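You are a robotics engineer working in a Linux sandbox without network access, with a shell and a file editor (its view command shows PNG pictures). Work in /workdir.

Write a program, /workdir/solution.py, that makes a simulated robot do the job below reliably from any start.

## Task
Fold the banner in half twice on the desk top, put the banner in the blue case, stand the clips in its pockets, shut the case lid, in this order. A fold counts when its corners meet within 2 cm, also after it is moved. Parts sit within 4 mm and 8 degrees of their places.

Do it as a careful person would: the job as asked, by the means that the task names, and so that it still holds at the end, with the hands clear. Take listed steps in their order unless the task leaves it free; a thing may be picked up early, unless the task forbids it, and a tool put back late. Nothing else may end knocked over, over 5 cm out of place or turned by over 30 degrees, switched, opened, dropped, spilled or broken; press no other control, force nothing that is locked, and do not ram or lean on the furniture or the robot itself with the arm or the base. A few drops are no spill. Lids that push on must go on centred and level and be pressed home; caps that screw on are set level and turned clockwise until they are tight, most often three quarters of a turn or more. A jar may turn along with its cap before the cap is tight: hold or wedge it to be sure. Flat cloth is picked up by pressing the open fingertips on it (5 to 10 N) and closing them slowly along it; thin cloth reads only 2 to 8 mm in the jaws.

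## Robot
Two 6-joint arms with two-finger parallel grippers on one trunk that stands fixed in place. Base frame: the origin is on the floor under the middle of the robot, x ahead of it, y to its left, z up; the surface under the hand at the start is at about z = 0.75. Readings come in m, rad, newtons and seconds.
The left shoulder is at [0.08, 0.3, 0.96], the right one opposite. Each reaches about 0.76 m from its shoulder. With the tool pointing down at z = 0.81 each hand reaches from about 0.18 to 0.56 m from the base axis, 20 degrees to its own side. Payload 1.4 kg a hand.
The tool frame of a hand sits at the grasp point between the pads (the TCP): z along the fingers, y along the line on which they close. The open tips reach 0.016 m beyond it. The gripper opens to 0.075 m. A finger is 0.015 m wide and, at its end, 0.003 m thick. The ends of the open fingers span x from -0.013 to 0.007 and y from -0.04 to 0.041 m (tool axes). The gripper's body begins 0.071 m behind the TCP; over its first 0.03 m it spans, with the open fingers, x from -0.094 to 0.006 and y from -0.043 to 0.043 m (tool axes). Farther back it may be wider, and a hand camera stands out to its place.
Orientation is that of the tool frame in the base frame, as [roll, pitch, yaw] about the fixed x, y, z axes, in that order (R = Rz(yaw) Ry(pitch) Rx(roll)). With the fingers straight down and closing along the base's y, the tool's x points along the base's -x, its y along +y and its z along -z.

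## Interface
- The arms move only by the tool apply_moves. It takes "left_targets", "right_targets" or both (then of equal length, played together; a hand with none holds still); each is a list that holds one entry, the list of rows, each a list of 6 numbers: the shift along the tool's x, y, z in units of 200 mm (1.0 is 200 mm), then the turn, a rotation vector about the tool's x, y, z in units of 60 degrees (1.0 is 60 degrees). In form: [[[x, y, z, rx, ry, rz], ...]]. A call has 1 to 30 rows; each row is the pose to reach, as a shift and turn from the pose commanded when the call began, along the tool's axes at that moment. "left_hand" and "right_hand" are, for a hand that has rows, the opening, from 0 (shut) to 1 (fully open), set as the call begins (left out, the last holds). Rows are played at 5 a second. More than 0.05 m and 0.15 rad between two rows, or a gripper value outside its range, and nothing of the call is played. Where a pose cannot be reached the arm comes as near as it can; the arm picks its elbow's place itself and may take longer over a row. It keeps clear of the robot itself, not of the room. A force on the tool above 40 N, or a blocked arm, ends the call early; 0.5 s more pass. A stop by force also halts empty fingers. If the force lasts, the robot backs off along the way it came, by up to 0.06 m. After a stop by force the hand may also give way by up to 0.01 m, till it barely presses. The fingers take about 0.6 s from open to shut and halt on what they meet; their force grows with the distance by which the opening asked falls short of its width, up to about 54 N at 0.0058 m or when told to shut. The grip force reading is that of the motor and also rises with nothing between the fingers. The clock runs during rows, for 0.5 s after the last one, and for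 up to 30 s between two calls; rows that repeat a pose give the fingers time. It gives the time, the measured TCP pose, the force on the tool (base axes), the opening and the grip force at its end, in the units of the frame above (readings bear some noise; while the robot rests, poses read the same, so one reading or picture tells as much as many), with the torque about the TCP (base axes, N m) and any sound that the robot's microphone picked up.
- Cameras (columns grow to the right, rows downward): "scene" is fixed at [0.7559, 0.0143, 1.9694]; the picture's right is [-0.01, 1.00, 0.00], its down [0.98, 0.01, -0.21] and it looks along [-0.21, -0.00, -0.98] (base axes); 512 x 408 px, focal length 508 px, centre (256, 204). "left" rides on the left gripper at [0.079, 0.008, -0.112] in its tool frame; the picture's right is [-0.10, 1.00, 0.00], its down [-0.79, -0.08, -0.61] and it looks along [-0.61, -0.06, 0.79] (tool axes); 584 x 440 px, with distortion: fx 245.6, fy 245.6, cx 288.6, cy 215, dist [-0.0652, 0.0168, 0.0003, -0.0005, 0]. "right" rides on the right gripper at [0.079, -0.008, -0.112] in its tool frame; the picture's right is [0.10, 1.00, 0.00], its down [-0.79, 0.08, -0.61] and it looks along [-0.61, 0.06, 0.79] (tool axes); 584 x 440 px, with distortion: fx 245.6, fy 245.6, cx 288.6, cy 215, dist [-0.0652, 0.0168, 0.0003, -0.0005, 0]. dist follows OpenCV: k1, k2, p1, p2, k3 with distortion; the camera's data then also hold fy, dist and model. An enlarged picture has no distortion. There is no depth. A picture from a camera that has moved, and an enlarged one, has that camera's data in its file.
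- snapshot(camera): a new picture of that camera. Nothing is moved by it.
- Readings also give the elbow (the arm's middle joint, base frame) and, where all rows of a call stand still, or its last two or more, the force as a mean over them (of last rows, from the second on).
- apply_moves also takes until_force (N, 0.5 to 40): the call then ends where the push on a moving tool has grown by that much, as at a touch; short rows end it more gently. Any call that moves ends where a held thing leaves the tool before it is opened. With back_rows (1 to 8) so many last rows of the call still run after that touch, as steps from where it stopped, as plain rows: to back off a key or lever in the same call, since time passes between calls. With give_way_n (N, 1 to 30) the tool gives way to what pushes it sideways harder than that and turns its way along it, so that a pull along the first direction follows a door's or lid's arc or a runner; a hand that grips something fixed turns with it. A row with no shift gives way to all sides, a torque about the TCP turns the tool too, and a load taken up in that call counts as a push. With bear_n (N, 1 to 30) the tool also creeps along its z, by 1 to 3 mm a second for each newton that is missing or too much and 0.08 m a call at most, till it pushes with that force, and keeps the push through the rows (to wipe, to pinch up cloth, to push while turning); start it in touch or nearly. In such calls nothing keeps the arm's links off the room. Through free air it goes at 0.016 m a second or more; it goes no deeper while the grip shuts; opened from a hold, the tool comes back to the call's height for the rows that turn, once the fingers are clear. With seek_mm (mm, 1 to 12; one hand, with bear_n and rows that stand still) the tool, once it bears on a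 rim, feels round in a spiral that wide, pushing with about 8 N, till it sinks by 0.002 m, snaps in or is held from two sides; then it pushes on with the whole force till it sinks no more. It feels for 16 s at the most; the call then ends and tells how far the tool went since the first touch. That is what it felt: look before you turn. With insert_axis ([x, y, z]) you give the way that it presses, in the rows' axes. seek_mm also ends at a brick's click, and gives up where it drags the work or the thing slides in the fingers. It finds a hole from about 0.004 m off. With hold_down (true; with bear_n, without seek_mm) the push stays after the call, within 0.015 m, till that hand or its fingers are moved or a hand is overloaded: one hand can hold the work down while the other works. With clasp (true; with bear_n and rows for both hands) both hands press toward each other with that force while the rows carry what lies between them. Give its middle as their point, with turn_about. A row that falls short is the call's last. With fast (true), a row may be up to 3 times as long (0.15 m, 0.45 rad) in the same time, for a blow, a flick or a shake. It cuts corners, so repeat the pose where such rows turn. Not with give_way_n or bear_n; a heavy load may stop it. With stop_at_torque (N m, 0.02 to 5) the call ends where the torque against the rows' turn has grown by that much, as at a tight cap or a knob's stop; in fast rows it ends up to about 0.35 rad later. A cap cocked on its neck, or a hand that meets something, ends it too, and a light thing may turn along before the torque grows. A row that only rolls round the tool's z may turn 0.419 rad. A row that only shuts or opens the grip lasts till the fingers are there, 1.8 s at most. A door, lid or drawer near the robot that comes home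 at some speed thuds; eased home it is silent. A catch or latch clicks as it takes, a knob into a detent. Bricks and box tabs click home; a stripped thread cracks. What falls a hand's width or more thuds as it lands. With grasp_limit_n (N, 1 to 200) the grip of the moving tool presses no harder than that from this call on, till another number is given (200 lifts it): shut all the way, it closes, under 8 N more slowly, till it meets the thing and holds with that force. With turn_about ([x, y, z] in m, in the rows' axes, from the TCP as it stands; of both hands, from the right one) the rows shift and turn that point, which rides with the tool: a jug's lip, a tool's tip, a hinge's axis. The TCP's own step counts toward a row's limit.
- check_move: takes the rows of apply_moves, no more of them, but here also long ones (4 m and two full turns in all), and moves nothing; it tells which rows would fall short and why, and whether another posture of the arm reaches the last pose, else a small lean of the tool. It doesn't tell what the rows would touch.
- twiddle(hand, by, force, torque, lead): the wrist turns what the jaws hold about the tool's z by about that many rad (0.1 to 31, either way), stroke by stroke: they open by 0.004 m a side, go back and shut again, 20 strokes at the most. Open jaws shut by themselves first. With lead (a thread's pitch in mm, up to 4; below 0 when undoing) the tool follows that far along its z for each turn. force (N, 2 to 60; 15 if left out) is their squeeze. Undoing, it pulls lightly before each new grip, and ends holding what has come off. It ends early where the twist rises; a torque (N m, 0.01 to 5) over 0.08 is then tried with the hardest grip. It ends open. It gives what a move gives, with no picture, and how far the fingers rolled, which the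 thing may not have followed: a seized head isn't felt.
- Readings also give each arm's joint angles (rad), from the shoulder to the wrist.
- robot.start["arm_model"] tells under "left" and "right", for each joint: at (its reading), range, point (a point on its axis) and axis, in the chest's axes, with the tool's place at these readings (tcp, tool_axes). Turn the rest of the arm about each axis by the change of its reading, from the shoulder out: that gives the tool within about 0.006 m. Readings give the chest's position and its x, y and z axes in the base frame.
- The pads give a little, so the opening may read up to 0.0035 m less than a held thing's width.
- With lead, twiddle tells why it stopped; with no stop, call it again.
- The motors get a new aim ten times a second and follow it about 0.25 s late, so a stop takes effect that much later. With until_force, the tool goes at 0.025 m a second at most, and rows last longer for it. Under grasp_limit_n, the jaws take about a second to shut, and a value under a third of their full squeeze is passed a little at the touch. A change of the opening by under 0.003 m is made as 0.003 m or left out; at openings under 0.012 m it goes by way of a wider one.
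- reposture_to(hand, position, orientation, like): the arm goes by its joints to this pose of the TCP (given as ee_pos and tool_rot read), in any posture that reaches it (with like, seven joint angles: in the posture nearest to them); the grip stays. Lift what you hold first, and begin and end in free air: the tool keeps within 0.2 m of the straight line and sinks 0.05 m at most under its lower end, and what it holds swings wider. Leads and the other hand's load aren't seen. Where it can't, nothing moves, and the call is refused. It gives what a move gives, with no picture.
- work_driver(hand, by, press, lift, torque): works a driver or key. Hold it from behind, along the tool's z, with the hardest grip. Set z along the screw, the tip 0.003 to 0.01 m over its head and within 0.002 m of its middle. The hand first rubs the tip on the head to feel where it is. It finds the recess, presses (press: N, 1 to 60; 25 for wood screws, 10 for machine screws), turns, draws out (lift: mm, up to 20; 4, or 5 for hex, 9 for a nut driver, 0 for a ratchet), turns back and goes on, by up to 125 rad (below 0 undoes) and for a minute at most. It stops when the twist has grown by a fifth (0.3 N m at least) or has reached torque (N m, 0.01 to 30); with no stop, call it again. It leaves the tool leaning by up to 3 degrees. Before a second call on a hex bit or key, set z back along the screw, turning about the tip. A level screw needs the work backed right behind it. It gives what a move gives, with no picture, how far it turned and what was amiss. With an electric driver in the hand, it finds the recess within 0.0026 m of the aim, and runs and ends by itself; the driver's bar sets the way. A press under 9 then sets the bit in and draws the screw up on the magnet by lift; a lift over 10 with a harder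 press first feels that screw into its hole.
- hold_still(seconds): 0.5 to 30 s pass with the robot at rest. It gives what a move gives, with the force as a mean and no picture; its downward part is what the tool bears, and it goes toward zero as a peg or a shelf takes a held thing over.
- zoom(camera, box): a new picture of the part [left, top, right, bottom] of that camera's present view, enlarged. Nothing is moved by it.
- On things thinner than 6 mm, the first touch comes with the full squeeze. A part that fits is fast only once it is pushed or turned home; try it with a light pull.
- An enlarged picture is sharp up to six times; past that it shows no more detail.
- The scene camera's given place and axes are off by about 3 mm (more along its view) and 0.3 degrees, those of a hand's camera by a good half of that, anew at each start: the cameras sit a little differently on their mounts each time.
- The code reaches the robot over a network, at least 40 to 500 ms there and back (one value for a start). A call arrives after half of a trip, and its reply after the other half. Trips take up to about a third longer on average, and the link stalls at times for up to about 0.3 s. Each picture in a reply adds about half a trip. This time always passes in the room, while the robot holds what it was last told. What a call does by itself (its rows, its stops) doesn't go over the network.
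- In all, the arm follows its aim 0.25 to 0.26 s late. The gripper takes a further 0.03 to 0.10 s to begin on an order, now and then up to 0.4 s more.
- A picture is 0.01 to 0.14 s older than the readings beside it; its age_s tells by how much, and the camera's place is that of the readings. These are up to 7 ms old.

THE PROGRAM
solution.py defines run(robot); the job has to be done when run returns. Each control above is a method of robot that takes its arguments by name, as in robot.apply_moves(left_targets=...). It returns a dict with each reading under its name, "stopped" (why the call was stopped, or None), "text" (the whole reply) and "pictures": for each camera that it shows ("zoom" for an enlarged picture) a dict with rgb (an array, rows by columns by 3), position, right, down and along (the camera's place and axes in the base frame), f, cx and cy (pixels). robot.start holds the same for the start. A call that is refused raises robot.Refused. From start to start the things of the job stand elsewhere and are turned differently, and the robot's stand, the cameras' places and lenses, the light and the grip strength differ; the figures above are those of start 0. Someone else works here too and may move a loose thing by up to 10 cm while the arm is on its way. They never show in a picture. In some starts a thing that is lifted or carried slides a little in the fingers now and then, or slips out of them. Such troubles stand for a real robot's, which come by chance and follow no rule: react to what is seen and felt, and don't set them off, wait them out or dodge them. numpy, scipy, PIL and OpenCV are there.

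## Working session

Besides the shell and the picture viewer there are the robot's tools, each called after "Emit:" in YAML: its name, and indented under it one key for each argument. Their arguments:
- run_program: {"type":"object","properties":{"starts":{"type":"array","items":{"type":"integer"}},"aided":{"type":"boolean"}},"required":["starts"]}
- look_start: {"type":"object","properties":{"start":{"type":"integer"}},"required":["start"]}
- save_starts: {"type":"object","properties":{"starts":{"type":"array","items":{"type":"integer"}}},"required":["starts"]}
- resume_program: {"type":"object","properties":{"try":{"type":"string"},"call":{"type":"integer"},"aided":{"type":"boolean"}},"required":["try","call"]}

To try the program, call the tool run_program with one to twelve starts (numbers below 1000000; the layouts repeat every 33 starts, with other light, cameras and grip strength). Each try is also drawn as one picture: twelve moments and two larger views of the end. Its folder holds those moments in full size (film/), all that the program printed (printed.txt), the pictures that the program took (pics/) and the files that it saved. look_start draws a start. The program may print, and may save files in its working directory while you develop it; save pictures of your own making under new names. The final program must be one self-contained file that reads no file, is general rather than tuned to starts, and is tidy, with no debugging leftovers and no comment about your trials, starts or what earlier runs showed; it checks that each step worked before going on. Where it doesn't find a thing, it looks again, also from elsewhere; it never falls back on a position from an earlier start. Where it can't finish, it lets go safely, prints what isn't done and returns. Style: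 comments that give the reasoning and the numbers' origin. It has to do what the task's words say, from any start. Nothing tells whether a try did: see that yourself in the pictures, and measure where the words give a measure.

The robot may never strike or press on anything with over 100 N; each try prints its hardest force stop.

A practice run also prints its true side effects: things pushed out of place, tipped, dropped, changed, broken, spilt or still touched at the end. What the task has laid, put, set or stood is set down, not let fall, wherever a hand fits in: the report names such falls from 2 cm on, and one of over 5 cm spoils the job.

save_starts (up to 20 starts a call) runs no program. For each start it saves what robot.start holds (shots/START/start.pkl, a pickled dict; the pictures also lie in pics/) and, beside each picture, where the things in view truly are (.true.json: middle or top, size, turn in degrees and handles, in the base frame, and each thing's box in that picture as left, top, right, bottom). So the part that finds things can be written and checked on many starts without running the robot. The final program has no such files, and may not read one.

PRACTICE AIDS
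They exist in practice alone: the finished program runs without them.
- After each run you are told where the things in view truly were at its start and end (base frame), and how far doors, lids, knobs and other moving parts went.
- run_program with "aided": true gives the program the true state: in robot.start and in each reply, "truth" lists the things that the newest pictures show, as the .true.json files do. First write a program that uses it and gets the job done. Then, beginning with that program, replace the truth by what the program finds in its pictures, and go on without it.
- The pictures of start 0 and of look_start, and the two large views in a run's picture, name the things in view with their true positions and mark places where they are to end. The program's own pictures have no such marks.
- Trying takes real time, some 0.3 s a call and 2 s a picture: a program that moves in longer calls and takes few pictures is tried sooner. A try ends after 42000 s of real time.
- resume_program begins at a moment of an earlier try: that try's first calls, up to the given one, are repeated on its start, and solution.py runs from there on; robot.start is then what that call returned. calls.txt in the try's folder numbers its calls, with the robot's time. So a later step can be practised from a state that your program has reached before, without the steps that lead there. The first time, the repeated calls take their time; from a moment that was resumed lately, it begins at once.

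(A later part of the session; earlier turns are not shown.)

```bash
cd /workdir; cat src/10_motion.py
```

```text
import re
from copy import copy
from functools import lru_cache
from itertools import chain, islice, product

import numpy as np
import cv2
from scipy import ndimage
from scipy.optimize import least_squares
from scipy.spatial.transform import Rotation

# ---------------------------------------------------------------------------------------------
# Geometry of the arms
# ---------------------------------------------------------------------------------------------

HANDS = ("left", "right")
SIDE = {"left": 1.0, "right": -1.0}
OTHER = {"left": "right", "right": "left"}
DESK_Z = 0.75
TIP = 0.016  # the fingertips reach this far beyond the TCP
FULL_GAP = 0.075
ROW_TIME, LONGEST_ROW = 0.2, 0.125
UP = np.array([0.0, 0.0, 1.0])
POINTING_DOWN = np.diag([-1.0, 1.0, -1.0])

# Link sizes and joint ranges, read off robot.start["arm_model"].
ARM_ROOT = {hand: np.array([0.06, 0.3 * SIDE[hand]]) for hand in HANDS}
SHOULDER_OUT, SHOULDER_Z = 0.02, 0.96
UPPER_ARM, FOREARM, WRIST_LINK, ELBOW_ZERO = 0.264, 0.2523, 0.074, 0.240
WRIST_TO_TCP = np.array([0.0437, 0.0, 0.1664])
JOINT_LOW = np.array([-2.58, -1.536, 0.30, -1.536, -1.536, -2.059])
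JOINT_HIGH = np.array([2.58, 2.059, 3.054, 1.536, 1.536, 2.059])
# Where there is a choice the elbow is kept bent: stretched, its friction can read as a force of 40 N on the tool.
ELBOW_BENT = 0.58
MOST_TWIST = 1.92  # of the hand's yaw from the arm's own direction: the last joint's range, less a margin
# Friction stops each joint short of its command; this is four fifths of that angle, so as not to overshoot.
JOINT_DRAG = np.radians([0.25, 1.0, 0.8, 0.6, 0.35, 0.6])
# Spheres (x, y, z, radius in the tool's axes) round wrist, gripper, fingers and camera, sized from pictures.
HAND_SPHERES = np.array([[-0.044, 0, -0.166, 0.045], [-0.044, 0, -0.115, 0.052], [-0.04, 0.035, -0.07, 0.035],
                         [-0.04, -0.035, -0.07, 0.035], [-0.02, 0.035, -0.03, 0.022], [-0.02, -0.035, -0.03, 0.022],
                         [-0.003, 0.025, 0.004, 0.012], [-0.003, -0.025, 0.004, 0.012], [0.035, 0, -0.125, 0.022],
                         [0.079, 0, -0.112, 0.025]])
# The robot refuses poses that it reckons too near to itself; these margins cover how its reckoning differs from the spheres.
ARM_ROOM, TRUNK_ROOM = 0.02, 0.015


class Trouble(Exception):
    """A step failed in a way that the program cannot mend."""


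def unit(v):
    return np.asarray(v, float) / (np.linalg.norm(v) + 1e-12)


def norm(v):
    return float(np.linalg.norm(v))


def wrap(angle, period=2 * np.pi):
    return (angle + period / 2) % period - period / 2


def bearing(v):
    return float(np.arctan2(v[1], v[0]))


def heading(angle):
    return np.array([np.cos(angle), np.sin(angle)])


def across(v):
    """The plane vector v turned a quarter turn to the left."""
    return np.array([-v[1], v[0]])


def at(xy, height):
    """The point this high above the desk."""
    return np.array([xy[0], xy[1], DESK_Z + height])


def turn(rotvec):
    return cv2.Rodrigues(np.asarray(rotvec, float))[0]


def yawed(yaw):
    return turn(UP * yaw)


def turn_between(a, b):
    """Rotation vector, in base axes, that takes orientation a to b."""
    return Rotation.from_matrix(b @ a.T).as_rotvec()


def tool(yaw, tilt=0.0, toward=None):
    """Fingers down, closing across the direction yaw, then swung out by tilt toward a bearing."""
    toward = yaw if toward is None else toward
    axis = np.array([np.sin(toward), -np.cos(toward), 0.0])
    return turn(axis * tilt) @ turn(UP * yaw) @ POINTING_DOWN


def outward(hand, point):
    """The bearing of a point as seen from the arm's first joint."""
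    return bearing(np.asarray(point)[:2] - ARM_ROOT[hand])


def joints_for(hand, position, axes):
    """Inverse kinematics: the six joint angles, and by how far (m) the pose is beyond the stretched arm."""
    wrist = position - axes @ WRIST_TO_TCP
    swing = outward(hand, wrist)
    local = turn(-UP * swing) @ axes
    sideways = np.arcsin(np.clip(local[1, 2], -1, 1))
    pitch = np.arctan2(local[0, 2], local[2, 2]) % (2 * np.pi)
    roll = bearing(((turn([0, pitch, 0]) @ turn([-sideways, 0, 0])).T @ local)[:, 0])
    out = norm(wrist[:2] - ARM_ROOT[hand]) - SHOULDER_OUT - WRIST_LINK * np.sin(pitch)
    up = wrist[2] - SHOULDER_Z - WRIST_LINK * np.cos(pitch)
    span = np.hypot(out, up)
    bend = np.arccos(np.clip((span**2 - UPPER_ARM**2 - FOREARM**2) / (2 * UPPER_ARM * FOREARM), -1, 1))
    shoulder = np.arctan2(out, up) - np.arctan2(FOREARM * np.sin(bend), UPPER_ARM + FOREARM * np.cos(bend))
    elbow = bend + ELBOW_ZERO
    joints = np.array([swing, shoulder, elbow, wrap(pitch - shoulder - elbow), sideways, roll])
    return joints, max(0.0, span - UPPER_ARM - FOREARM)


def pose_for(hand, joints):
    """Forward kinematics."""
    swing, shoulder, elbow, wrist, sideways, roll = joints
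    slopes = np.array([shoulder, shoulder + elbow - ELBOW_ZERO, shoulder + elbow + wrist])
    links = np.array([UPPER_ARM, FOREARM, WRIST_LINK])
    centre = np.append(ARM_ROOT[hand] + heading(swing) * (SHOULDER_OUT + links @ np.sin(slopes)),
                       SHOULDER_Z + links @ np.cos(slopes))
    axes = turn(UP * swing) @ turn([0, slopes[2], 0]) @ turn([-sideways, 0, 0]) @ turn(UP * roll)
    return centre + axes @ WRIST_TO_TCP, axes


def jacobian(hand, joints):
    """Shift and turn of the tool (rows) for each joint (columns)."""
    position, axes = pose_for(hand, joints)
    nudged = [pose_for(hand, joints + 1e-5 * step) for step in np.eye(6)]
    return np.array([np.append(p - position, turn_between(axes, r)) for p, r in nudged]).T / 1e-5


def joint_room(hand, position, axes, elbow=ELBOW_BENT):
    """How far (rad) the joint nearest to a limit stays from it at this pose; below 0 if out of reach."""
    joints, beyond = joints_for(hand, position, axes)
    return float(min(*(joints - JOINT_LOW), *(JOINT_HIGH - joints), joints[2] - elbow)) - 10 * beyond


def blend(a, b, share):
    return a[0] + (b[0] - a[0]) * share, turn(turn_between(a[1], b[1]) * share) @ a[1]


def stride(a, b):
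    """The distance between two poses; as in a row's limits, 3 rad count as a metre."""
    return max(norm(b[0] - a[0]), norm(turn_between(a[1], b[1])) / 3)


def within_reach(hand, pose):
    """The pose, with the fingers swung outward as far as it takes to keep the joints off their limits."""
    point, axes = pose
    pivot = np.append(-across(heading(outward(hand, point))), 0)
    best, most = pose, -np.inf
    for tilt in np.arange(0, 1.2, 0.03):
        leaning = turn(pivot * tilt) @ axes
        room = joint_room(hand, point, leaning, elbow=0)
        if room > 0.05:
            return point, leaning
        if room > most + 0.01:
            best, most = (point, leaning), room
    return best


def swung(hand, a, b, share):
    """A pose between a and b on an arc round the arm's root, on which no joint turns the long way round."""
    polar = [np.array([outward(hand, p), norm(p[:2] - ARM_ROOT[hand]), p[2]]) for p, _ in (a, b)]
    swing, radius, z = polar[0] + share * (polar[1] - polar[0])
    joints = [joints_for(hand, *pose)[0] for pose in (a, b)]
    axes = pose_for(hand, joints[0] + share * (joints[1] - joints[0]))[1]
    return np.append(ARM_ROOT[hand] + radius * heading(swing), z), axes


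def arm_spheres(hand, pose):
    """Middles and radii of spheres that hold the arm from the middle of the upper arm on."""
    point, axes = pose
    swing, shoulder, elbow, wrist = joints_for(hand, point, axes)[0][:4]

    def along(slope):
        return np.append(np.sin(slope) * heading(swing), np.cos(slope))

    joint = np.append(ARM_ROOT[hand] + SHOULDER_OUT * heading(swing), SHOULDER_Z) + UPPER_ARM * along(shoulder)
    forearm = joint + np.outer(np.linspace(0, FOREARM, 5), along(shoulder + elbow - ELBOW_ZERO))
    motor = point - axes @ WRIST_TO_TCP + 0.055 * along(shoulder + elbow + wrist - np.pi / 2)
    middles = np.vstack([forearm, motor, point + HAND_SPHERES[:, :3] @ axes.T, joint - 0.1 * along(shoulder)])
    return middles, np.concatenate([[0.065] + [0.05] * 4, [0.042], HAND_SPHERES[:, 3], [0.045]])


def between_arms(poses):
    """How far the two arms stay from each other."""
    (left, left_radii), (right, right_radii) = (arm_spheres(hand, poses[hand]) for hand in HANDS)
    return float((np.linalg.norm(left[:, None] - right, axis=-1) - left_radii[:, None] - right_radii).min())


def off_trunk(hand, pose):
    """How far the hand stays from the beam that carries the arms, whose size is that which check_move keeps off."""
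    middles, radii = arm_spheres(hand, pose)
    return float((np.linalg.norm(np.maximum(np.abs(middles) - [0.166, 0.44, 0.871], 0), axis=1) - radii).min())


def off_desk(hand, pose):
    """How far the gripper's body and the camera stay above the desk."""
    middles, radii = arm_spheres(hand, pose)
    return float((middles[:, 2] - radii)[radii >= 0.025].min() - DESK_Z)


def yaw_of(axes):
    """The yaw that tool() was given, for a tool that leans by less than a quarter turn."""
    lean = np.cross(axes[:, 2], -UP)
    return bearing(turn(unit(lean) * np.arccos(np.clip(-axes[2, 2], -1, 1))) @ -axes[:, 0])


def upright(hand, point, yaw=None, room=0.15):
    """The pose at a point with the fingers as near to vertical as the reach allows."""
    point, out = np.array(point, float), outward(hand, point)
    yaw = out if yaw is None else out + np.clip(wrap(yaw - out), -1.8, 1.8)
    poses = [(point, tool(yaw, tilt, out)) for tilt in np.arange(0, 1.6, 0.04)]
    rooms = [min(joint_room(hand, *pose), room) for pose in poses]
    return poses[int(np.argmax(rooms))]


def fingertips(pose):
    return pose[0] + TIP * pose[1][:, 2]


def fingertips_at(hand, point, axes):
    """The pose with the fingertips at a point, its axes turned and swung outward no more than the joints require."""
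    out = outward(hand, point)
    twist = wrap(yaw_of(axes) - out)
    axes = yawed(np.clip(twist, -MOST_TWIST, MOST_TWIST) - twist) @ axes
    best, most = None, -np.inf
    for tilt in np.arange(0, 1.6, 0.04):
        leaning = turn(np.append(-across(heading(out)), 0) * tilt) @ axes
        pose = point - TIP * leaning[:, 2], leaning
        room = joint_room(hand, *pose)
        if room > 0.11:
            return pose
        if room > most + 0.01:
            best, most = pose, room
    return best


def both_at(places, axes):
    """Poses for both hands' fingertips at these places, leaning apart as far as the arms need room."""
    pivot = np.append(across(unit((places["left"] - places["right"])[:2])), 0)
    best, most = None, -np.inf
    for lean in np.arange(0, 0.71, 0.1):
        poses = {hand: fingertips_at(hand, places[hand], turn(pivot * lean * SIDE[hand]) @ axes[hand]) for hand in HANDS}
        room = between_arms(poses)
        if room > ARM_ROOM:
            return poses
        if room > most:
            best, most = poses, room
    return best


class Arms:
    """Moves the hands to true poses in the base frame, making up for the joints' zero errors and friction."""

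    def __init__(self, robot):
        self.robot = robot
        self.state = robot.start
        self.zero_error = {hand: np.zeros(6) for hand in HANDS}
        self.sent, self.aim, self.lead = {}, {}, {}
        self.clicks, self.adrift = 0, set()
        for hand in HANDS:
            self.take_reading_as_aim(hand)

    def reading(self, hand):
        axes = Rotation.from_euler("xyz", self.state[hand + "_tool_rot"]).as_matrix()
        return np.array(self.state[hand + "_ee_pos"]), axes

    def joints(self, hand):
        return joints_for(hand, *self.reading(hand))[0] + self.zero_error[hand]

    def pose(self, hand):
        return pose_for(hand, self.joints(hand))

    def gap(self, hand):
        return self.state[hand + "_finger_gap"]

    def set_zero_error(self, hand, zero_error):
        self.aim[hand] = pose_for(hand, joints_for(hand, *self.aim[hand])[0] + zero_error - self.zero_error[hand])
        self.zero_error[hand] = zero_error

    def take_reading_as_aim(self, hand):
        self.sent[hand], self.aim[hand], self.lead[hand] = self.reading(hand), self.pose(hand), np.zeros(6)

    def regain(self, hand):
        """Rows count from the commanded pose, which is only roughly known after a stop: this sets it anew, in free air."""
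        if hand in self.adrift:
            point, axes = self.sent[hand]
            self.state = self.robot.reposture_to(hand=hand, position=point.tolist(), like=list(self.state[hand + "_joint angles"]),
                                                 orientation=Rotation.from_matrix(axes).as_euler("xyz").tolist())
            self.adrift.remove(hand)

    def _commands(self, hand, poses):
        """The poses to ask for: each joint's command leads by its drag in the direction in which it moves."""
        commands, before = [], joints_for(hand, *self.aim[hand])[0]
        for pose in poses:
            joints, lead = joints_for(hand, *pose)[0], self.lead[hand]
            self.lead[hand] = np.clip(lead + 3 * (joints - before), np.minimum(lead, -JOINT_DRAG), np.maximum(lead, JOINT_DRAG))
            commands.append(pose_for(hand, np.clip(joints + self.lead[hand] - self.zero_error[hand], JOINT_LOW, JOINT_HIGH)))
            before = joints
        return commands

    def _play(self, rows, gaps=None, **options):
        """One call of apply_moves. Returns why it ended early, if it did."""
        commands = {hand: self._commands(hand, poses) for hand, poses in rows.items()}
        for hand, poses in commands.items():
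            origin, axes = self.sent[hand]
            options[hand + "_targets"] = [[
                (axes.T @ (p - origin) / 0.2).tolist() + (axes.T @ turn_between(axes, r) / (np.pi / 3)).tolist()
                for p, r in poses]]
            if max(map(stride, [self.sent[hand]] + poses, poses)) > 0.049:
                options["fast"] = True
        for hand, gap in (gaps or {}).items():
            options[hand + "_hand"] = float(np.clip(gap / FULL_GAP, 0, 1))
        self.state = self.robot.apply_moves(**options)
        self.clicks += "click" in self.state["text"]
        stopped = self.state["stopped"]
        if "out of reach" in self.state["text"]:
            stopped = "a row fell short"
        for hand in HANDS if stopped else ():
            # A stop also makes an idle hand's present place its command.
            self.take_reading_as_aim(hand)
            self.adrift.add(hand)
        for hand in () if stopped else rows:
            self.sent[hand], self.aim[hand] = commands[hand][-1], rows[hand][-1]
        return stopped

    def follow(self, paths, speed=0.2, gaps=None, wait=0, **options):
        """Move the hands in step through their waypoints; speed is in m/s, or a list with one for each leg."""
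        legs = len(next(iter(paths.values())))
        rows = {hand: [] for hand in paths}
        for leg, pace in enumerate(np.broadcast_to(speed, legs)):
            ends = {hand: (path[leg - 1] if leg else self.aim[hand], path[leg]) for hand, path in paths.items()}
            count = max(1, int(np.ceil(max(stride(*pair) for pair in ends.values()) / (ROW_TIME * pace))))
            shares = np.arange(1, count + 1) / count
            if leg == legs - 1 and pace > 0.15:
                shares = np.insert(shares, -1, 1 - 0.25 / count)  # a gentle stop, as the wrist trails
            for hand, pair in ends.items():
                rows[hand] += [within_reach(hand, blend(*pair, share)) for share in shares]
        return self.play(rows, gaps, wait, **options)

    def play(self, rows, gaps=None, wait=0, despite=("arm was blocked",), **options):
        """Any number of rows; a hand that has fewer waits for the other.

        A stop for one of the reasons in despite, which a sticking joint can also set off, is passed over once.
        """
        count = max(map(len, rows.values())) + wait
        steps = {hand: [self.aim[hand]] for hand in rows}
        for index in range(count):
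            ends = {hand: (steps[hand][-1], poses[min(index, len(poses) - 1)]) for hand, poses in rows.items()}
            parts = 1 + int(max(stride(*pair) for pair in ends.values()) / LONGEST_ROW)
            for hand, pair in ends.items():
                steps[hand] += [blend(*pair, part / parts) for part in range(1, parts + 1)]
        for first in range(1, len(next(iter(steps.values()))), 30):
            stopped = self._play({hand: poses[first:first + 30] for hand, poses in steps.items()}, gaps, **options)
            row = re.search(r"in row (\d+)", stopped or "")
            if row and any(reason in stopped for reason in despite):
                rest = {hand: poses[min(first + int(row[1]), len(poses)) - 1:] for hand, poses in steps.items()}
                return self.play(rest, gaps, despite=(), **options)
            if stopped:
                return stopped
        return None

    def go(self, hand, *waypoints, gap=None, **options):
        return self.follow({hand: list(waypoints)}, gaps=None if gap is None else {hand: gap}, **options)

    def grip(self, gaps, **options):
        return self.play({hand: [self.aim[hand]] for hand in gaps}, gaps, **options)

    def settle(self, hands, tolerance=0.001, tries=4):
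        """Nudge the joints' commands till the hands, which must be free of contact, rest at their aims."""
        for _ in range(tries):
            off = [hand for hand in hands if stride(self.pose(hand), self.aim[hand]) > tolerance]
            if not off:
                return
            for hand in off:
                miss = joints_for(hand, *self.aim[hand])[0] - self.joints(hand)
                way = np.sign(miss)
                # A joint sticks till its command is a whole drag ahead; what it already has of that counts.
                lead = way * np.maximum(way * (self.lead[hand] + miss), 0.8 * JOINT_DRAG)
                self.lead[hand] = np.where(np.abs(miss) > 0.001, lead, self.lead[hand])
            self.play({hand: [self.aim[hand]] for hand in off})
```

```bash
cd /workdir; cat src/30_bannerview.py src/48_crew.py
```

```text
# ---------------------------------------------------------------------------------------------
# Seeing the banner
# ---------------------------------------------------------------------------------------------

LONG, SHORT = 0.42, 0.297  # the banner's sides, measured where it lay flat


class Tip:
    """A pointed place of the banner's outline, with the two edges that leave it."""

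    def __init__(self, place, edges, index=0):
        self.place, self.edges, self.index = place, edges, index
        self.inward = unit(edges[0] + edges[1])
        self.angle = float(np.arccos(np.clip(edges[0] @ edges[1], -1, 1)))

    @classmethod
    def square(cls, place, inward):
        return cls(place, [heading(bearing(inward) + side * np.pi / 4) for side in (-1, 1)])

    @classmethod
    def side(cls, place, inward):
        """A place on a straight edge."""
        tip = cls(place, [-across(inward), across(inward)])
        tip.inward = inward
        return tip


class BannerView:
    """The banner's outline on the desk and the tips of that outline, from one picture."""

    def __init__(self, camera, low, high, height=0.002):
        self.camera = camera
        self.chart = chart = Chart(low, high, height)
        self.tint = camera.sample(np.where(camera.hidden, 0, purpleness(camera.rgb)), chart.points)
        self.hidden = cv2.dilate(camera.sample(camera.hidden.astype(np.uint8), chart.points, 1), disc(4))
        self.hidden[[0, 1, -2, -1]] = self.hidden[:, [0, 1, -2, -1]] = 1
        ground = cv2.morphologyEx((self.tint > 0.3).astype(np.uint8), cv2.MORPH_OPEN, disc(1))
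        # The print is too pale to tell from the floor by itself, but it is never far from the ground colour.
        mask = ground | (cv2.morphologyEx(ground, cv2.MORPH_CLOSE, disc(11)) & (self.tint > 0.06))
        labels, count = ndimage.label(ndimage.binary_fill_holes(cv2.morphologyEx(mask, cv2.MORPH_CLOSE, disc(2))))
        sizes = np.bincount(labels.ravel(), minlength=2)[1:]
        self.mask = labels == 1 + sizes.argmax()
        self.area = sizes.max() * chart.cell**2
        self.found = self.area > 4e-4
        self.tips, self.line = [], np.zeros((0, 2))
        if self.found:
            self.middle = chart.points[self.mask][:, :2].mean(0)
            self.line = self._even(chart.outline(self.mask))
            self.seen = chart.read(self.hidden, self.line) == 0
            self.tips = self._find_tips()

    @staticmethod
    def _even(line):
        """The outline smoothed and with one point for each millimetre."""
        line = ndimage.gaussian_filter1d(line, 1.5, axis=0, mode="wrap")
        line = np.vstack([line, line[:1]])
        run = np.append(0, np.cumsum(np.linalg.norm(np.diff(line, axis=0), axis=1)))
        steps = np.arange(0, run[-1], 0.001)
        return np.column_stack([np.interp(steps, run, line[:, k]) for k in (0, 1)])

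    def _find_tips(self):
        line = self.line
        ahead, behind = np.roll(line, -18, 0) - line, np.roll(line, 18, 0) - line
        opening = (np.arctan2(behind[:, 1], behind[:, 0]) - np.arctan2(ahead[:, 1], ahead[:, 0])) % (2 * np.pi)
        sharpest = (opening == ndimage.minimum_filter1d(opening, 31, mode="wrap")) & (opening < np.radians(140))
        return [self._tip_at(index) for index in np.flatnonzero(sharpest & self.seen)]

    def _tip_at(self, index):
        sides = [self.line[(index + sign * np.arange(5, 26)) % len(self.line)] for sign in (1, -1)]
        edges = [unit(side[10:].mean(0) - side[:10].mean(0)) for side in sides]
        tip = Tip(self.line[index], edges, index)
        if tip.angle > np.radians(150):
            tip.inward = across(unit(edges[0] - edges[1]))
        return tip

    def tip_toward(self, direction):
        """The place of the outline that sticks out farthest in a direction."""
        index = int(np.argmax(self.line @ direction))
        return min([tip for tip in self.tips if norm(tip.place - self.line[index]) < 0.012] or [self._tip_at(index)],
                   key=lambda tip: tip.angle)

    def lack(self, place):
        """How far the banner falls short of a place."""
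        return max(0.0, -cv2.pointPolygonTest(self.line.astype(np.float32), tuple(map(float, place)), True))


class Lane:
    """A strip of the desk along which the banner is drawn out; its trailing edge comes to rest at the origin."""

    def __init__(self, origin, slant, cost=0.0):
        self.origin, self.slant, self.cost = np.array(origin), slant, cost
        self.ahead, self.left = heading(slant), across(heading(slant))

    @classmethod
    def behind(cls, tips):
        """The lane that starts at an end of the banner, given as its left and right tip."""
        return cls((tips[0].place + tips[1].place) / 2, bearing(tips[0].place - tips[1].place) - np.pi / 2)

    def point(self, ahead, left=0.0):
        return self.origin + ahead * self.ahead + left * self.left

    def local(self, way):
        return np.stack([way @ self.ahead, way @ self.left], -1)

    def sides(self, ahead, width):
        """The places that far ahead on the left and the right edge of a cloth in the lane."""
        return [Tip.side(self.point(ahead, side * width / 2), -side * self.left) for side in (1, -1)]

    def ends(self, depth, left=0.0):
        """The places on the far and the near edge of a cloth in the lane."""
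        return [Tip.side(self.point(depth, left), -self.ahead), Tip.side(self.point(0, left), self.ahead)]

    def corners(self, ahead, width):
        """The left and the right corner at the near end of a rectangle in the lane, or at its end that far ahead."""
        inward = -self.ahead if ahead else self.ahead
        return [Tip.square(tip.place, inward + tip.inward) for tip in self.sides(ahead, width)]


class Sheet(Lane):
    """The rectangle that fits most of the banner's outline, as a lane of about the given slant."""

    def __init__(self, view, slant):
        self.view, line = view, view.line
        slant += wrap(np.radians(cv2.minAreaRect(line.astype(np.float32))[2]) - slant, np.pi / 2)
        local = Lane([0, 0], slant).local(line)
        shares = 2 * (local - local.min(0)) / np.ptp(local, axis=0) - 1
        # Each side is fitted to its middle four fifths, as the corners are most often curled.
        sides = [(axis, (sign * shares[:, axis] > 0.5) & (np.abs(shares[:, 1 - axis]) < 0.8) | (sign * shares[:, axis] > 0.999))
                 for axis, sign in product((0, 1), (-1, 1))]

        def misses(numbers):
            turned = Lane([0, 0], numbers[0]).local(line)
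            return np.concatenate([turned[on, axis] - offset for (axis, on), offset in zip(sides, numbers[1:])])

        guess = [slant] + [np.median(local[on, axis]) for axis, on in sides]
        slant, near, far, right, left = least_squares(misses, guess, loss="cauchy", f_scale=0.003).x
        super().__init__(Lane([0, 0], slant).point(near, (left + right) / 2), slant)
        self.depth, self.width = far - near, left - right
        # The whole outline's extent, in which a layer that sticks out shows.
        self.extent = np.ptp(self.local(line), axis=0)
        self.cut = max(view.lack(tip.place) for ahead in (0, self.depth) for tip in self.corners(ahead, self.width))
        log('sheet', mm(self.origin), round(slant, 2), 'size', mm([self.depth, self.width]), 'extent', mm(self.extent), 'lack', mm([view.lack(tip.place) for ahead in (0, self.depth) for tip in self.corners(ahead, self.width)]), 'A', round(view.area, 3))
# ---------------------------------------------------------------------------------------------
# Getting about
# ---------------------------------------------------------------------------------------------

TRAVEL_HEIGHT = 0.14  # of the TCP, clear of the case's walls, the clips and the crumpled banner


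def raised(pose, by):
    return pose[0] + UP * by, pose[1]


class Crew:
    """Arms and eyes together: what every step of the job builds on."""

    def __init__(self, arms, eyes):
        self.arms, self.eyes = arms, eyes

    @property
    def case(self):
        return self.eyes.case

    @property
    def edge(self):
        """The desk's near edge, which the case stands a little way behind."""
        return self.eyes.first_case.place[0] - 0.175

    def route(self, hand, goal, height, pace):
        """Rows to a goal: up, round and down, drawn back toward the robot as far as the open lid requires."""
        start = self.arms.aim[hand]

        def aloft(pose, back):
            point = np.append(pose[0][:2], max(pose[0][2], DESK_Z + height))
            if back == 0:
                return within_reach(hand, (point, pose[1]))
            out = point[:2] - ARM_ROOT[hand]
            point[:2] -= unit(out) * np.clip(norm(out) - 0.28, 0, back)
            return upright(hand, point, yaw_of(pose[1]))

        def leg(a, b, speed, between=blend):
            count = int(np.ceil(stride(a, b) / (ROW_TIME * min(speed, pace)) - 0.01))
            return [within_reach(hand, between(a, b, step / count)) for step in range(1, count + 1)]

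        best, most = None, -np.inf
        enough = min(0.035, *(self.case.clearance(hand, pose, walls=False) - 0.003 for pose in (start, goal)))
        for back in (0, 0.06, 0.12, 0.2, 0.3):
            corners = [start, aloft(start, 0), aloft(start, back), aloft(goal, back), aloft(goal, 0), goal]
            # The arm trails its rows and so cuts corners, which matters most on the way up and down.
            rows = leg(*corners[0:2], 0.22) + leg(*corners[1:3], 0.3)
            rows += leg(*corners[2:4], 0.42, lambda a, b, share: swung(hand, a, b, share))
            rows += leg(*corners[3:5], 0.3) + leg(*corners[4:6], 0.18) + [within_reach(hand, goal)]
            room = min(self.case.clearance(hand, pose, walls=False) for pose in rows)
            if room > most:
                best, most = rows, room
            if room >= enough:
                break
        if most < 0.015: log('TIGHT ROUTE', hand, round(most, 3), round(enough, 3))
        return best

    def travel(self, goals, gaps=None, height=TRAVEL_HEIGHT, wait=0, pace=0.5):
        rows = {hand: self.route(hand, goal, height, pace) for hand, goal in goals.items()}
        return self.arms.play(self.in_turn(rows) if len(rows) == 2 else rows, gaps, wait)

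    def in_turn(self, rows):
        """Both hands' rows, with one hand setting off later if the arms would otherwise meet on the way."""
        def room(rows):
            count = max(map(len, rows.values()))
            return min(between_arms({hand: poses[min(k, len(poses) - 1)] for hand, poses in rows.items()}) for k in range(count))

        orders = [{**rows, hand: [self.arms.aim[hand]] * delay + rows[hand]} for delay in (0, 3, 6, 12, 24) for hand in HANDS]
        return max(orders, key=lambda order: round(min(room(order), ARM_ROOM + 0.01), 2))

    def park(self, hands=HANDS):
        """Draw the hands back; should that be stopped, they go one by one."""
        for group in [hands] + [[hand] for hand in 2 * tuple(hands)]:
            away = {hand: PARKED[hand] for hand in group if stride(self.arms.aim[hand], PARKED[hand]) > 0.01}
            if away:
                self.travel(away)
        for hand in hands:
            if stride(self.arms.aim[hand], PARKED[hand]) > 0.01:
                raise Trouble(f"the {hand} arm is blocked")
            self.arms.regain(hand)

    def other_views(self):
        """Pictures of the desk from the hands, for what the scene camera doesn't show. They start and end parked."""
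        for hand, ys in (("left", (0.55, 0.25)), ("right", (-0.4, -0.1))):
            for y in ys:
                self.arms.go(hand, looking_pose(hand, at([0.25, y], 0.28), at([0.48, y], 0)), speed=0.3, wait=1)
                camera = self.eyes.from_hand(hand)
                self.arms.go(hand, PARKED[hand], speed=0.3)
                yield camera

    def locate_case(self):
        """Find the case: where it was, else anywhere, else with the hands' cameras."""
        eyes = self.eyes
        if self.case and eyes.check_case(self.case):
            return
        if not (eyes.find_case(eyes.scene()) or any(map(eyes.find_case, self.other_views()))):
            raise Trouble("the open case is not to be seen")
```

```bash
cd /workdir; cat src/50_cloth.py
```

```text
# ---------------------------------------------------------------------------------------------
# Handling cloth
# ---------------------------------------------------------------------------------------------

PINCH_DEPTH = 0.02  # the arm gives about 0.4 N for each millimetre, so this presses with some 8 N
LAYER = 0.002  # what each layer adds to a stack's height
SWING = 0.115  # of a shake: about the longest row that the arm takes
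HANG_BACK = 0.065  # the banner hangs this far before the place to which its lower edge is drawn
# Kinds of pinch: the angle from a tip's inward direction at which the fingers best close, how far off that they may be,
# and what a radian off costs. Closing along an edge raises a pleat, which runs in from that edge as a fold does.
ROUGH = (0.0, 1.4, 1.0)
SPIKE = (np.pi / 2, 1.6, 1.5)
PLEAT = (np.pi / 2, 0.25, 5.0)
SCOOP = (0.0, 0.1, 0.0)
MIDDLE = (np.pi / 2, 0.1, 0.0)
STROKE = (0.0, 0.45, 2.0)
PLEAT_INSET = 0.016  # the fingers' middle keeps this far inside an edge along which they close
# Openings: a small pinch takes no other layer of a heap along, a larger one more surely raises a loop from flat cloth.
ON_HEAP, ON_TIP, ON_FLAT, ON_PACKET = 0.04, 0.048, 0.055, 0.07


class Pinch:
    """A way for a hand to pinch the cloth at a tip of its outline.

    One fingertip stands on the cloth, the other on the desk just outside it. The hand follows inward as they close,
    so the first stays where it is and the second pushes all layers up between them.
    Closing across a tip, the hand stays where it is.
    """

    def __init__(self, hand, tip, yaw, tilt, opening, stack):
        self.hand, self.tip, self.yaw, self.tilt, self.opening, self.stack = hand, tip, yaw, tilt, opening, stack
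        closing = across(heading(yaw))
        self.closing = closing if closing @ tip.inward >= 0 else -closing
        straight = self.closing @ tip.inward
        self.scoop = min(1.0, np.sqrt(2) * straight) if straight > 0.25 else 0.0
        aside = min(PLEAT_INSET / np.sin(tip.angle / 2), 0.024) * (tip.inward - straight * self.closing)
        # The outer finger starts 7 mm outside the edge that it pushes.
        self.inset = self.scoop * (opening / 2 - 0.007) * self.closing + aside
        self.sweep = self.scoop * opening / 2 * self.closing
        self.cost, self.slip, self.shift, self.depth = 0.0, np.zeros(2), np.zeros(2), 0.0

    @property
    def anchor(self):
        """The place on the cloth that the fingertips hold."""
        return self.tip.place + self.inset + self.sweep + self.slip

    def keep_behind(self, edge):
        """Move in so that no finger goes over the desk's edge, where it would catch. Returns by how much."""
        short = max(0.0, edge + 0.015 + abs(self.closing[0]) * self.opening / 2 - self.tip.place[0] - self.inset[0])
        self.inset = self.inset + [short, 0]
        return short

    def pose(self, rise, shift=(0, 0), shut=0.0):
        """The pose with the fingertips this far above the desk, once the fingers have shut by that share."""
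        # The inner fingertip stands higher by the stack, so that the outer one stays on the desk under all layers.
        lean = self.scoop * self.stack / max(self.opening * (1 - shut), 0.02)
        axes = turn(np.append(-across(self.closing), 0) * lean) @ tool(self.yaw, self.tilt)
        return at(self.tip.place + self.inset + shift + shut * self.sweep, rise) - TIP * axes[:, 2], axes


class Grasp:
    """Both hands holding the banner: their axes in a lane along x, how far left of its middle each is, the cloth's drop."""

    def __init__(self, axes, lefts, drop):
        self.axes, self.lefts, self.drop = axes, lefts, drop

    @classmethod
    def of(cls, pinches, drop):
        """The grasp that keeps these pinches as they are to the cloth."""
        end = Lane.behind([p.tip for p in pinches])
        return cls({p.hand: tool(p.yaw - end.slant, p.tilt) for p in pinches},
                   {p.hand: (p.anchor - end.origin) @ end.left - 0.001 * SIDE[p.hand] for p in pinches}, drop)

    @property
    def span(self):
        return self.lefts["left"] - self.lefts["right"]

    def turned(self, slant):
        return {hand: yawed(slant) @ axes for hand, axes in self.axes.items()}

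    def poses(self, lane, ahead, height):
        return both_at({hand: at(lane.point(ahead, left), height) for hand, left in self.lefts.items()}, self.turned(lane.slant))


class ClothPlanner(Crew):
    """Chooses pinches and lanes that the arms can manage. Costs count roughly in radians of awkwardness."""

    def pinch_choices(self, hand, tip, opening, kind=None, layers=1):
        """The pinches that the arm can make at a tip, best first. A narrow tip is simply taken between the fingers."""
        best, leeway, price = kind or (ROUGH if tip.angle > np.radians(50) else SPIKE)
        out, choices = outward(hand, tip.place), []
        askews = [askew for askew in np.arange(-7, 9) * np.pi / 16 if abs(abs(askew) - best) < leeway]
        for askew, side in product(askews, (-1, 1)):
            yaw, off = out + wrap(bearing(tip.inward) + askew + side * np.pi / 2 - out), abs(askew) - best
            for tilt in (0, 0.15, 0.3, 0.45, 0.6, 0.75, -0.2, -0.4) if abs(yaw - out) < JOINT_HIGH[5] else ():
                pinch = Pinch(hand, tip, yaw, tilt, opening, layers * LAYER)
                pinch.cost = price * abs(off) + 0.2 * abs(yaw - out) + 2 * abs(tilt) + 40 * pinch.keep_behind(self.edge)
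                if self.can_make(pinch):
                    choices.append(pinch)
        return sorted(choices, key=lambda pinch: pinch.cost)

    def can_make(self, pinch):
        hand, down = pinch.hand, pinch.pose(0)
        return (all(joint_room(hand, *pose) > 0.08 for pose in (pinch.pose(-0.015, shut=1), pinch.pose(0.04), down))
                and off_trunk(hand, pinch.pose(-PINCH_DEPTH)) > TRUNK_ROOM - 0.005 and self.case.clearance(hand, down) > 0.01
                and off_desk(hand, down) > 0.008
                and min(self.case.clearance(hand, pose, walls=False) for pose in (down, pinch.pose(0.1))) > 0.03)

    def pairs(self, tips, *how):
        """The two hands' pinches at these tips that leave room between the arms, best first, one for each pair of yaws."""
        choices, yaws = [self.pinch_choices(hand, tip, *how) for hand, tip in zip(HANDS, tips)], set()
        for pair in sorted(product(*choices), key=pinching_cost)[:1500]:
            if (pair[0].yaw, pair[1].yaw) not in yaws and all(
                    between_arms({p.hand: p.pose(rise, shut=shut) for p in pair}) > ARM_ROOM for rise, shut in ((0, 1), (0.05, 0))):
                yaws.add((pair[0].yaw, pair[1].yaw))
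                yield pair

    def best_pair(self, ends, *how):
        """The best pinches at any of these pairs of tips, or None."""
        return min((pair for tips in ends for pair in islice(self.pairs(tips, *how), 1)), key=pinching_cost, default=None)

    def lanes(self, widths, depth, slants, backs=(0.06,)):
        """Lanes between the case and the row of clips for a cloth with this near and far width and this depth.

        It stays behind the desk's edge by one of backs, and as far from the robot's beam, which the hands' cameras would meet.
        """
        beside, lanes = self.case.place[1] + CASE_HALF, []
        for slant, back in product(slants, backs):
            spots = np.array([Lane([0, 0], slant).point(ahead, side * width / 2) for ahead, width in zip((0, depth), widths) for side in (1, -1)])
            for apart in np.arange(0.025, max(0.59 - np.ptp(spots[:, 1]), 0.05), 0.03):
                origin = [max(self.edge, 0.23) + back, beside + apart] - spots.min(0)
                lanes.append(Lane(origin, slant, 12 * max(0.0, 0.08 - apart) + 0.2 * abs(slant)))
        return sorted(lanes, key=lambda lane: lane.cost)

    def strain(self, grasp, lane, ahead, height):
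        """What a station costs: much where room is lacking, and a little where the hands have to leave the grasp's axes."""
        poses = grasp.poses(lane, ahead, height)
        lacks, bent = [ARM_ROOM - between_arms(poses)], 0.0
        for hand, axes in grasp.turned(lane.slant).items():
            pose = poses[hand]
            lacks += [TRUNK_ROOM - off_trunk(hand, pose), 0.012 - off_desk(hand, pose), 0.1 * (0.05 - joint_room(hand, *pose)),
                      0.03 - self.case.clearance(hand, pose, walls=False), 0.015 - self.case.clearance(hand, pose)]
            bent += norm(turn_between(pose[1], axes))
        return 200 * np.maximum(lacks, 0).sum() + bent * (1.5 if height < 0.03 else 0.2)

    def best_lane(self, grasp, lanes, stations, onward, least=np.inf):
        """The cheapest lane, or None if none costs under least, and its cost; onward tells that of the next step there."""
        best = None
        for lane in lanes:
            cost = lane.cost
            for station in stations:
                cost += self.strain(grasp, lane, *station) if cost < least else 0
            cost += onward(lane) if cost < least else 0
            if cost < least:
                best, least = lane, cost
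        return best, least


def pinching_cost(pinches):
    return sum(pinch.cost for pinch in pinches) if pinches else 10.0


class ClothHands(ClothPlanner):
    """The moves that spreading, folding and stowing have in common."""

    def holds(self, hand, least=0.0004):
        """Shut on nothing the jaws read up to 1 mm, mostly 0; a layer adds about 0.8 mm."""
        return least < self.arms.gap(hand) < 0.025

    def look(self):
        self.park()
        views = map(self.eyes.banner, chain([None], self.other_views()))
        view = next((view for view in views if view.found), None)
        if view is None:
            raise Trouble("the banner is not to be seen on the desk")
        dbg_view(view, self)
        return view

    def pinch(self, pinches, flat=False):
        """Make these pinches; one that comes up empty is made once more, larger. Returns whether all hold."""
        arms, open_hands = self.arms, list(pinches)
        if self.travel({p.hand: p.pose(0.04) for p in pinches}, {p.hand: p.opening for p in pinches}, 0.12, wait=1):
            return False
        for _ in range(2):
            if self._press_and_close(open_hands):
                return False
            open_hands = [p for p in open_hands if not self.holds(p.hand, 0.0011)]
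            if not open_hands:
                return True
            for p in open_hands:
                vars(p).update(vars(Pinch(p.hand, p.tip, p.yaw, p.tilt, min(p.opening + 0.015, FULL_GAP), p.stack)))
                p.inset = p.inset + (0 if flat else 0.012) * p.tip.inward
                p.keep_behind(self.edge)
            arms.grip({p.hand: p.opening for p in open_hands})
            arms.follow({p.hand: [p.pose(0.04)] for p in open_hands}, 0.1, wait=1)
        return False

    def press(self, pinches, depth, shut=0.0):
        """Press the fingertips down from just above. Returns why it was stopped, if it was."""
        arms = self.arms
        stopped = arms.follow({p.hand: [p.pose(0.014, shut=shut)] for p in pinches}, 0.1, wait=1)
        for p in pinches:
            # Going on the same way, the joints keep the same lag, so what is off here can be taken out on the way down.
            lag = p.pose(0.014, shut=shut)[0] - arms.pose(p.hand)[0]
            p.shift, p.depth = lag[:2], depth - min(lag[2], 0)
        return stopped or arms.follow({p.hand: [p.pose(-p.depth, p.shift, shut)] for p in pinches}, 0.07)

    def slide_fingers(self, pinches, shares):
        """Shut the pressing fingers by each of these shares in turn. Returns why it was stopped, if it was."""
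        for share in shares:
            stopped = self.arms.play({p.hand: [p.pose(-p.depth, p.shift, share)] for p in pinches},
                                     {p.hand: p.opening * (1 - share) for p in pinches}, grasp_limit_n=30)
            # Cloth that shifts between the fingers is reported as lost; whether it is shows in the end.
            if stopped and "left the tool" not in stopped:
                return stopped
        return None

    def _press_and_close(self, pinches):
        arms, stopped = self.arms, self.press(pinches, PINCH_DEPTH)
        if stopped:
            return stopped
        for p in pinches:
            p.slip = (arms.pose(p.hand)[0] - p.pose(0)[0])[:2]
        dbg_pinch(self, pinches, 'press')
        stopped = self.slide_fingers(pinches, (1 / 3, 2 / 3, 1))
        dbg_pinch(self, pinches, 'shut')
        arms.follow({p.hand: [p.pose(0.025, shut=1)] for p in pinches}, 0.12, {p.hand: 0 for p in pinches}, wait=1,
                    despite=("left the tool", "arm was blocked"))
        dbg_pinch(self, pinches, 'up')
        return stopped

    def release(self, ways, opening=0.06):
        """Open the fingers, each hand going its way meanwhile so that the pinched loop can unroll there, and lift them."""
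        arms, starts = self.arms, dict(self.arms.aim)
        for share in (0.5, 1):
            # Where the closing line slopes, the hand rises by what the lower finger would sink.
            shifts = {hand: share * opening / 2 * np.append(way, abs(starts[hand][1][2, 1])) for hand, way in ways.items()}
            arms.play({hand: [within_reach(hand, (starts[hand][0] + shift, starts[hand][1]))] for hand, shift in shifts.items()},
                      dict.fromkeys(ways, share * opening), despite=("left the tool", "arm was blocked"))
        arms.follow({hand: [raised(arms.aim[hand], 0.05)] for hand in ways}, 0.1)

    def let_go(self):
        """Set down what the hands hold, in the middle of the free desk if it hangs from them, and draw them back."""
        arms = self.arms
        holding = [hand for hand in HANDS if self.holds(hand)]
        if any(fingertips(arms.pose(hand))[2] > DESK_Z + 0.045 for hand in holding):
            self.park([hand for hand in HANDS if hand not in holding])
            lane = Lane([max(self.edge + 0.1, 0.32), self.case.place[1] + 0.38], 0.0)
            height = max(arms.aim[hand][0][2] for hand in holding) - DESK_Z
            grasp = Grasp(dict.fromkeys(HANDS, POINTING_DOWN), {hand: 0.11 * SIDE[hand] for hand in HANDS}, height)
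            path = [grasp.poses(lane, 0.12 * (1 - share), share * height + 0.015) for share in (0.8, 0.4, 0)]
            arms.follow({hand: [poses[hand] for poses in path] for hand in holding}, 0.2)
        shut = [hand for hand in HANDS if arms.gap(hand) < 0.025 and stride(arms.aim[hand], PARKED[hand]) > 0.01]
        if shut:
            arms.grip(dict.fromkeys(shut, 0.04))
        self.park()

    def carry(self, stations, speed=0.2, **options):
        """Both hands through a list of pairs of poses. Returns whether both still hold."""
        stopped = self.arms.follow({hand: [station[hand] for station in stations] for hand in HANDS}, speed, **options)
        return not stopped and all(map(self.holds, HANDS))

    def span(self):
        return norm(fingertips(self.arms.pose("left")) - fingertips(self.arms.pose("right")))

    def hang(self, grasp, lane):
        """Lift what both hands hold off the desk, turning the pair to face along the lane. Returns whether they hold."""
        starts = [fingertips(self.arms.aim[hand]) for hand in HANDS]
        middle, slant = (starts[0] + starts[1]) / 2, wrap(bearing(starts[0] - starts[1]) - np.pi / 2)
        goal = at(lane.point(-HANG_BACK, np.mean(list(grasp.lefts.values()))), grasp.drop + 0.06)
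        spans = [norm((starts[0] - starts[1])[:2]), grasp.span]
        before = {hand: yawed(-slant) @ self.arms.aim[hand][1] for hand in HANDS}
        stations = []
        for share in np.linspace(0, 1, 7)[1:]:
            # The pair turns before it is high, where the forearms would be in each other's way.
            turned = min(1.0, 1.5 * share)
            way = Lane((middle + (goal - middle) * share)[:2], slant + (lane.slant - slant) * turned)
            axes = {hand: turn(turn_between(before[hand], grasp.axes[hand]) * turned) @ before[hand] for hand in HANDS}
            lefts = {hand: SIDE[hand] * np.interp(share, [0, 1], spans) / 2 for hand in HANDS}
            stations.append(Grasp(axes, lefts, 0).poses(way, 0, middle[2] - DESK_Z + (goal[2] - middle[2]) * share**0.8))
        return self.carry(stations, 0.25)

    def shake(self, swings, beats=5):
        """Rows to and fro are near the second sway of the hanging cloth: it whips, and layers that cling fall open."""
        rows = {hand: [within_reach(hand, (self.arms.aim[hand][0] + swing * share, self.arms.aim[hand][1]))
                       for share in (1, 0) * beats or (0,)] for hand, swing in swings.items()}
        return not self.arms.play(rows, wait=8) and all(map(self.holds, swings))

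    def shake_out(self, lane, by=SWING, beats=5):
        return self.shake({hand: np.append(by * lane.ahead - 0.005 * SIDE[hand] * lane.left, -0.02) for hand in HANDS}, beats)
```

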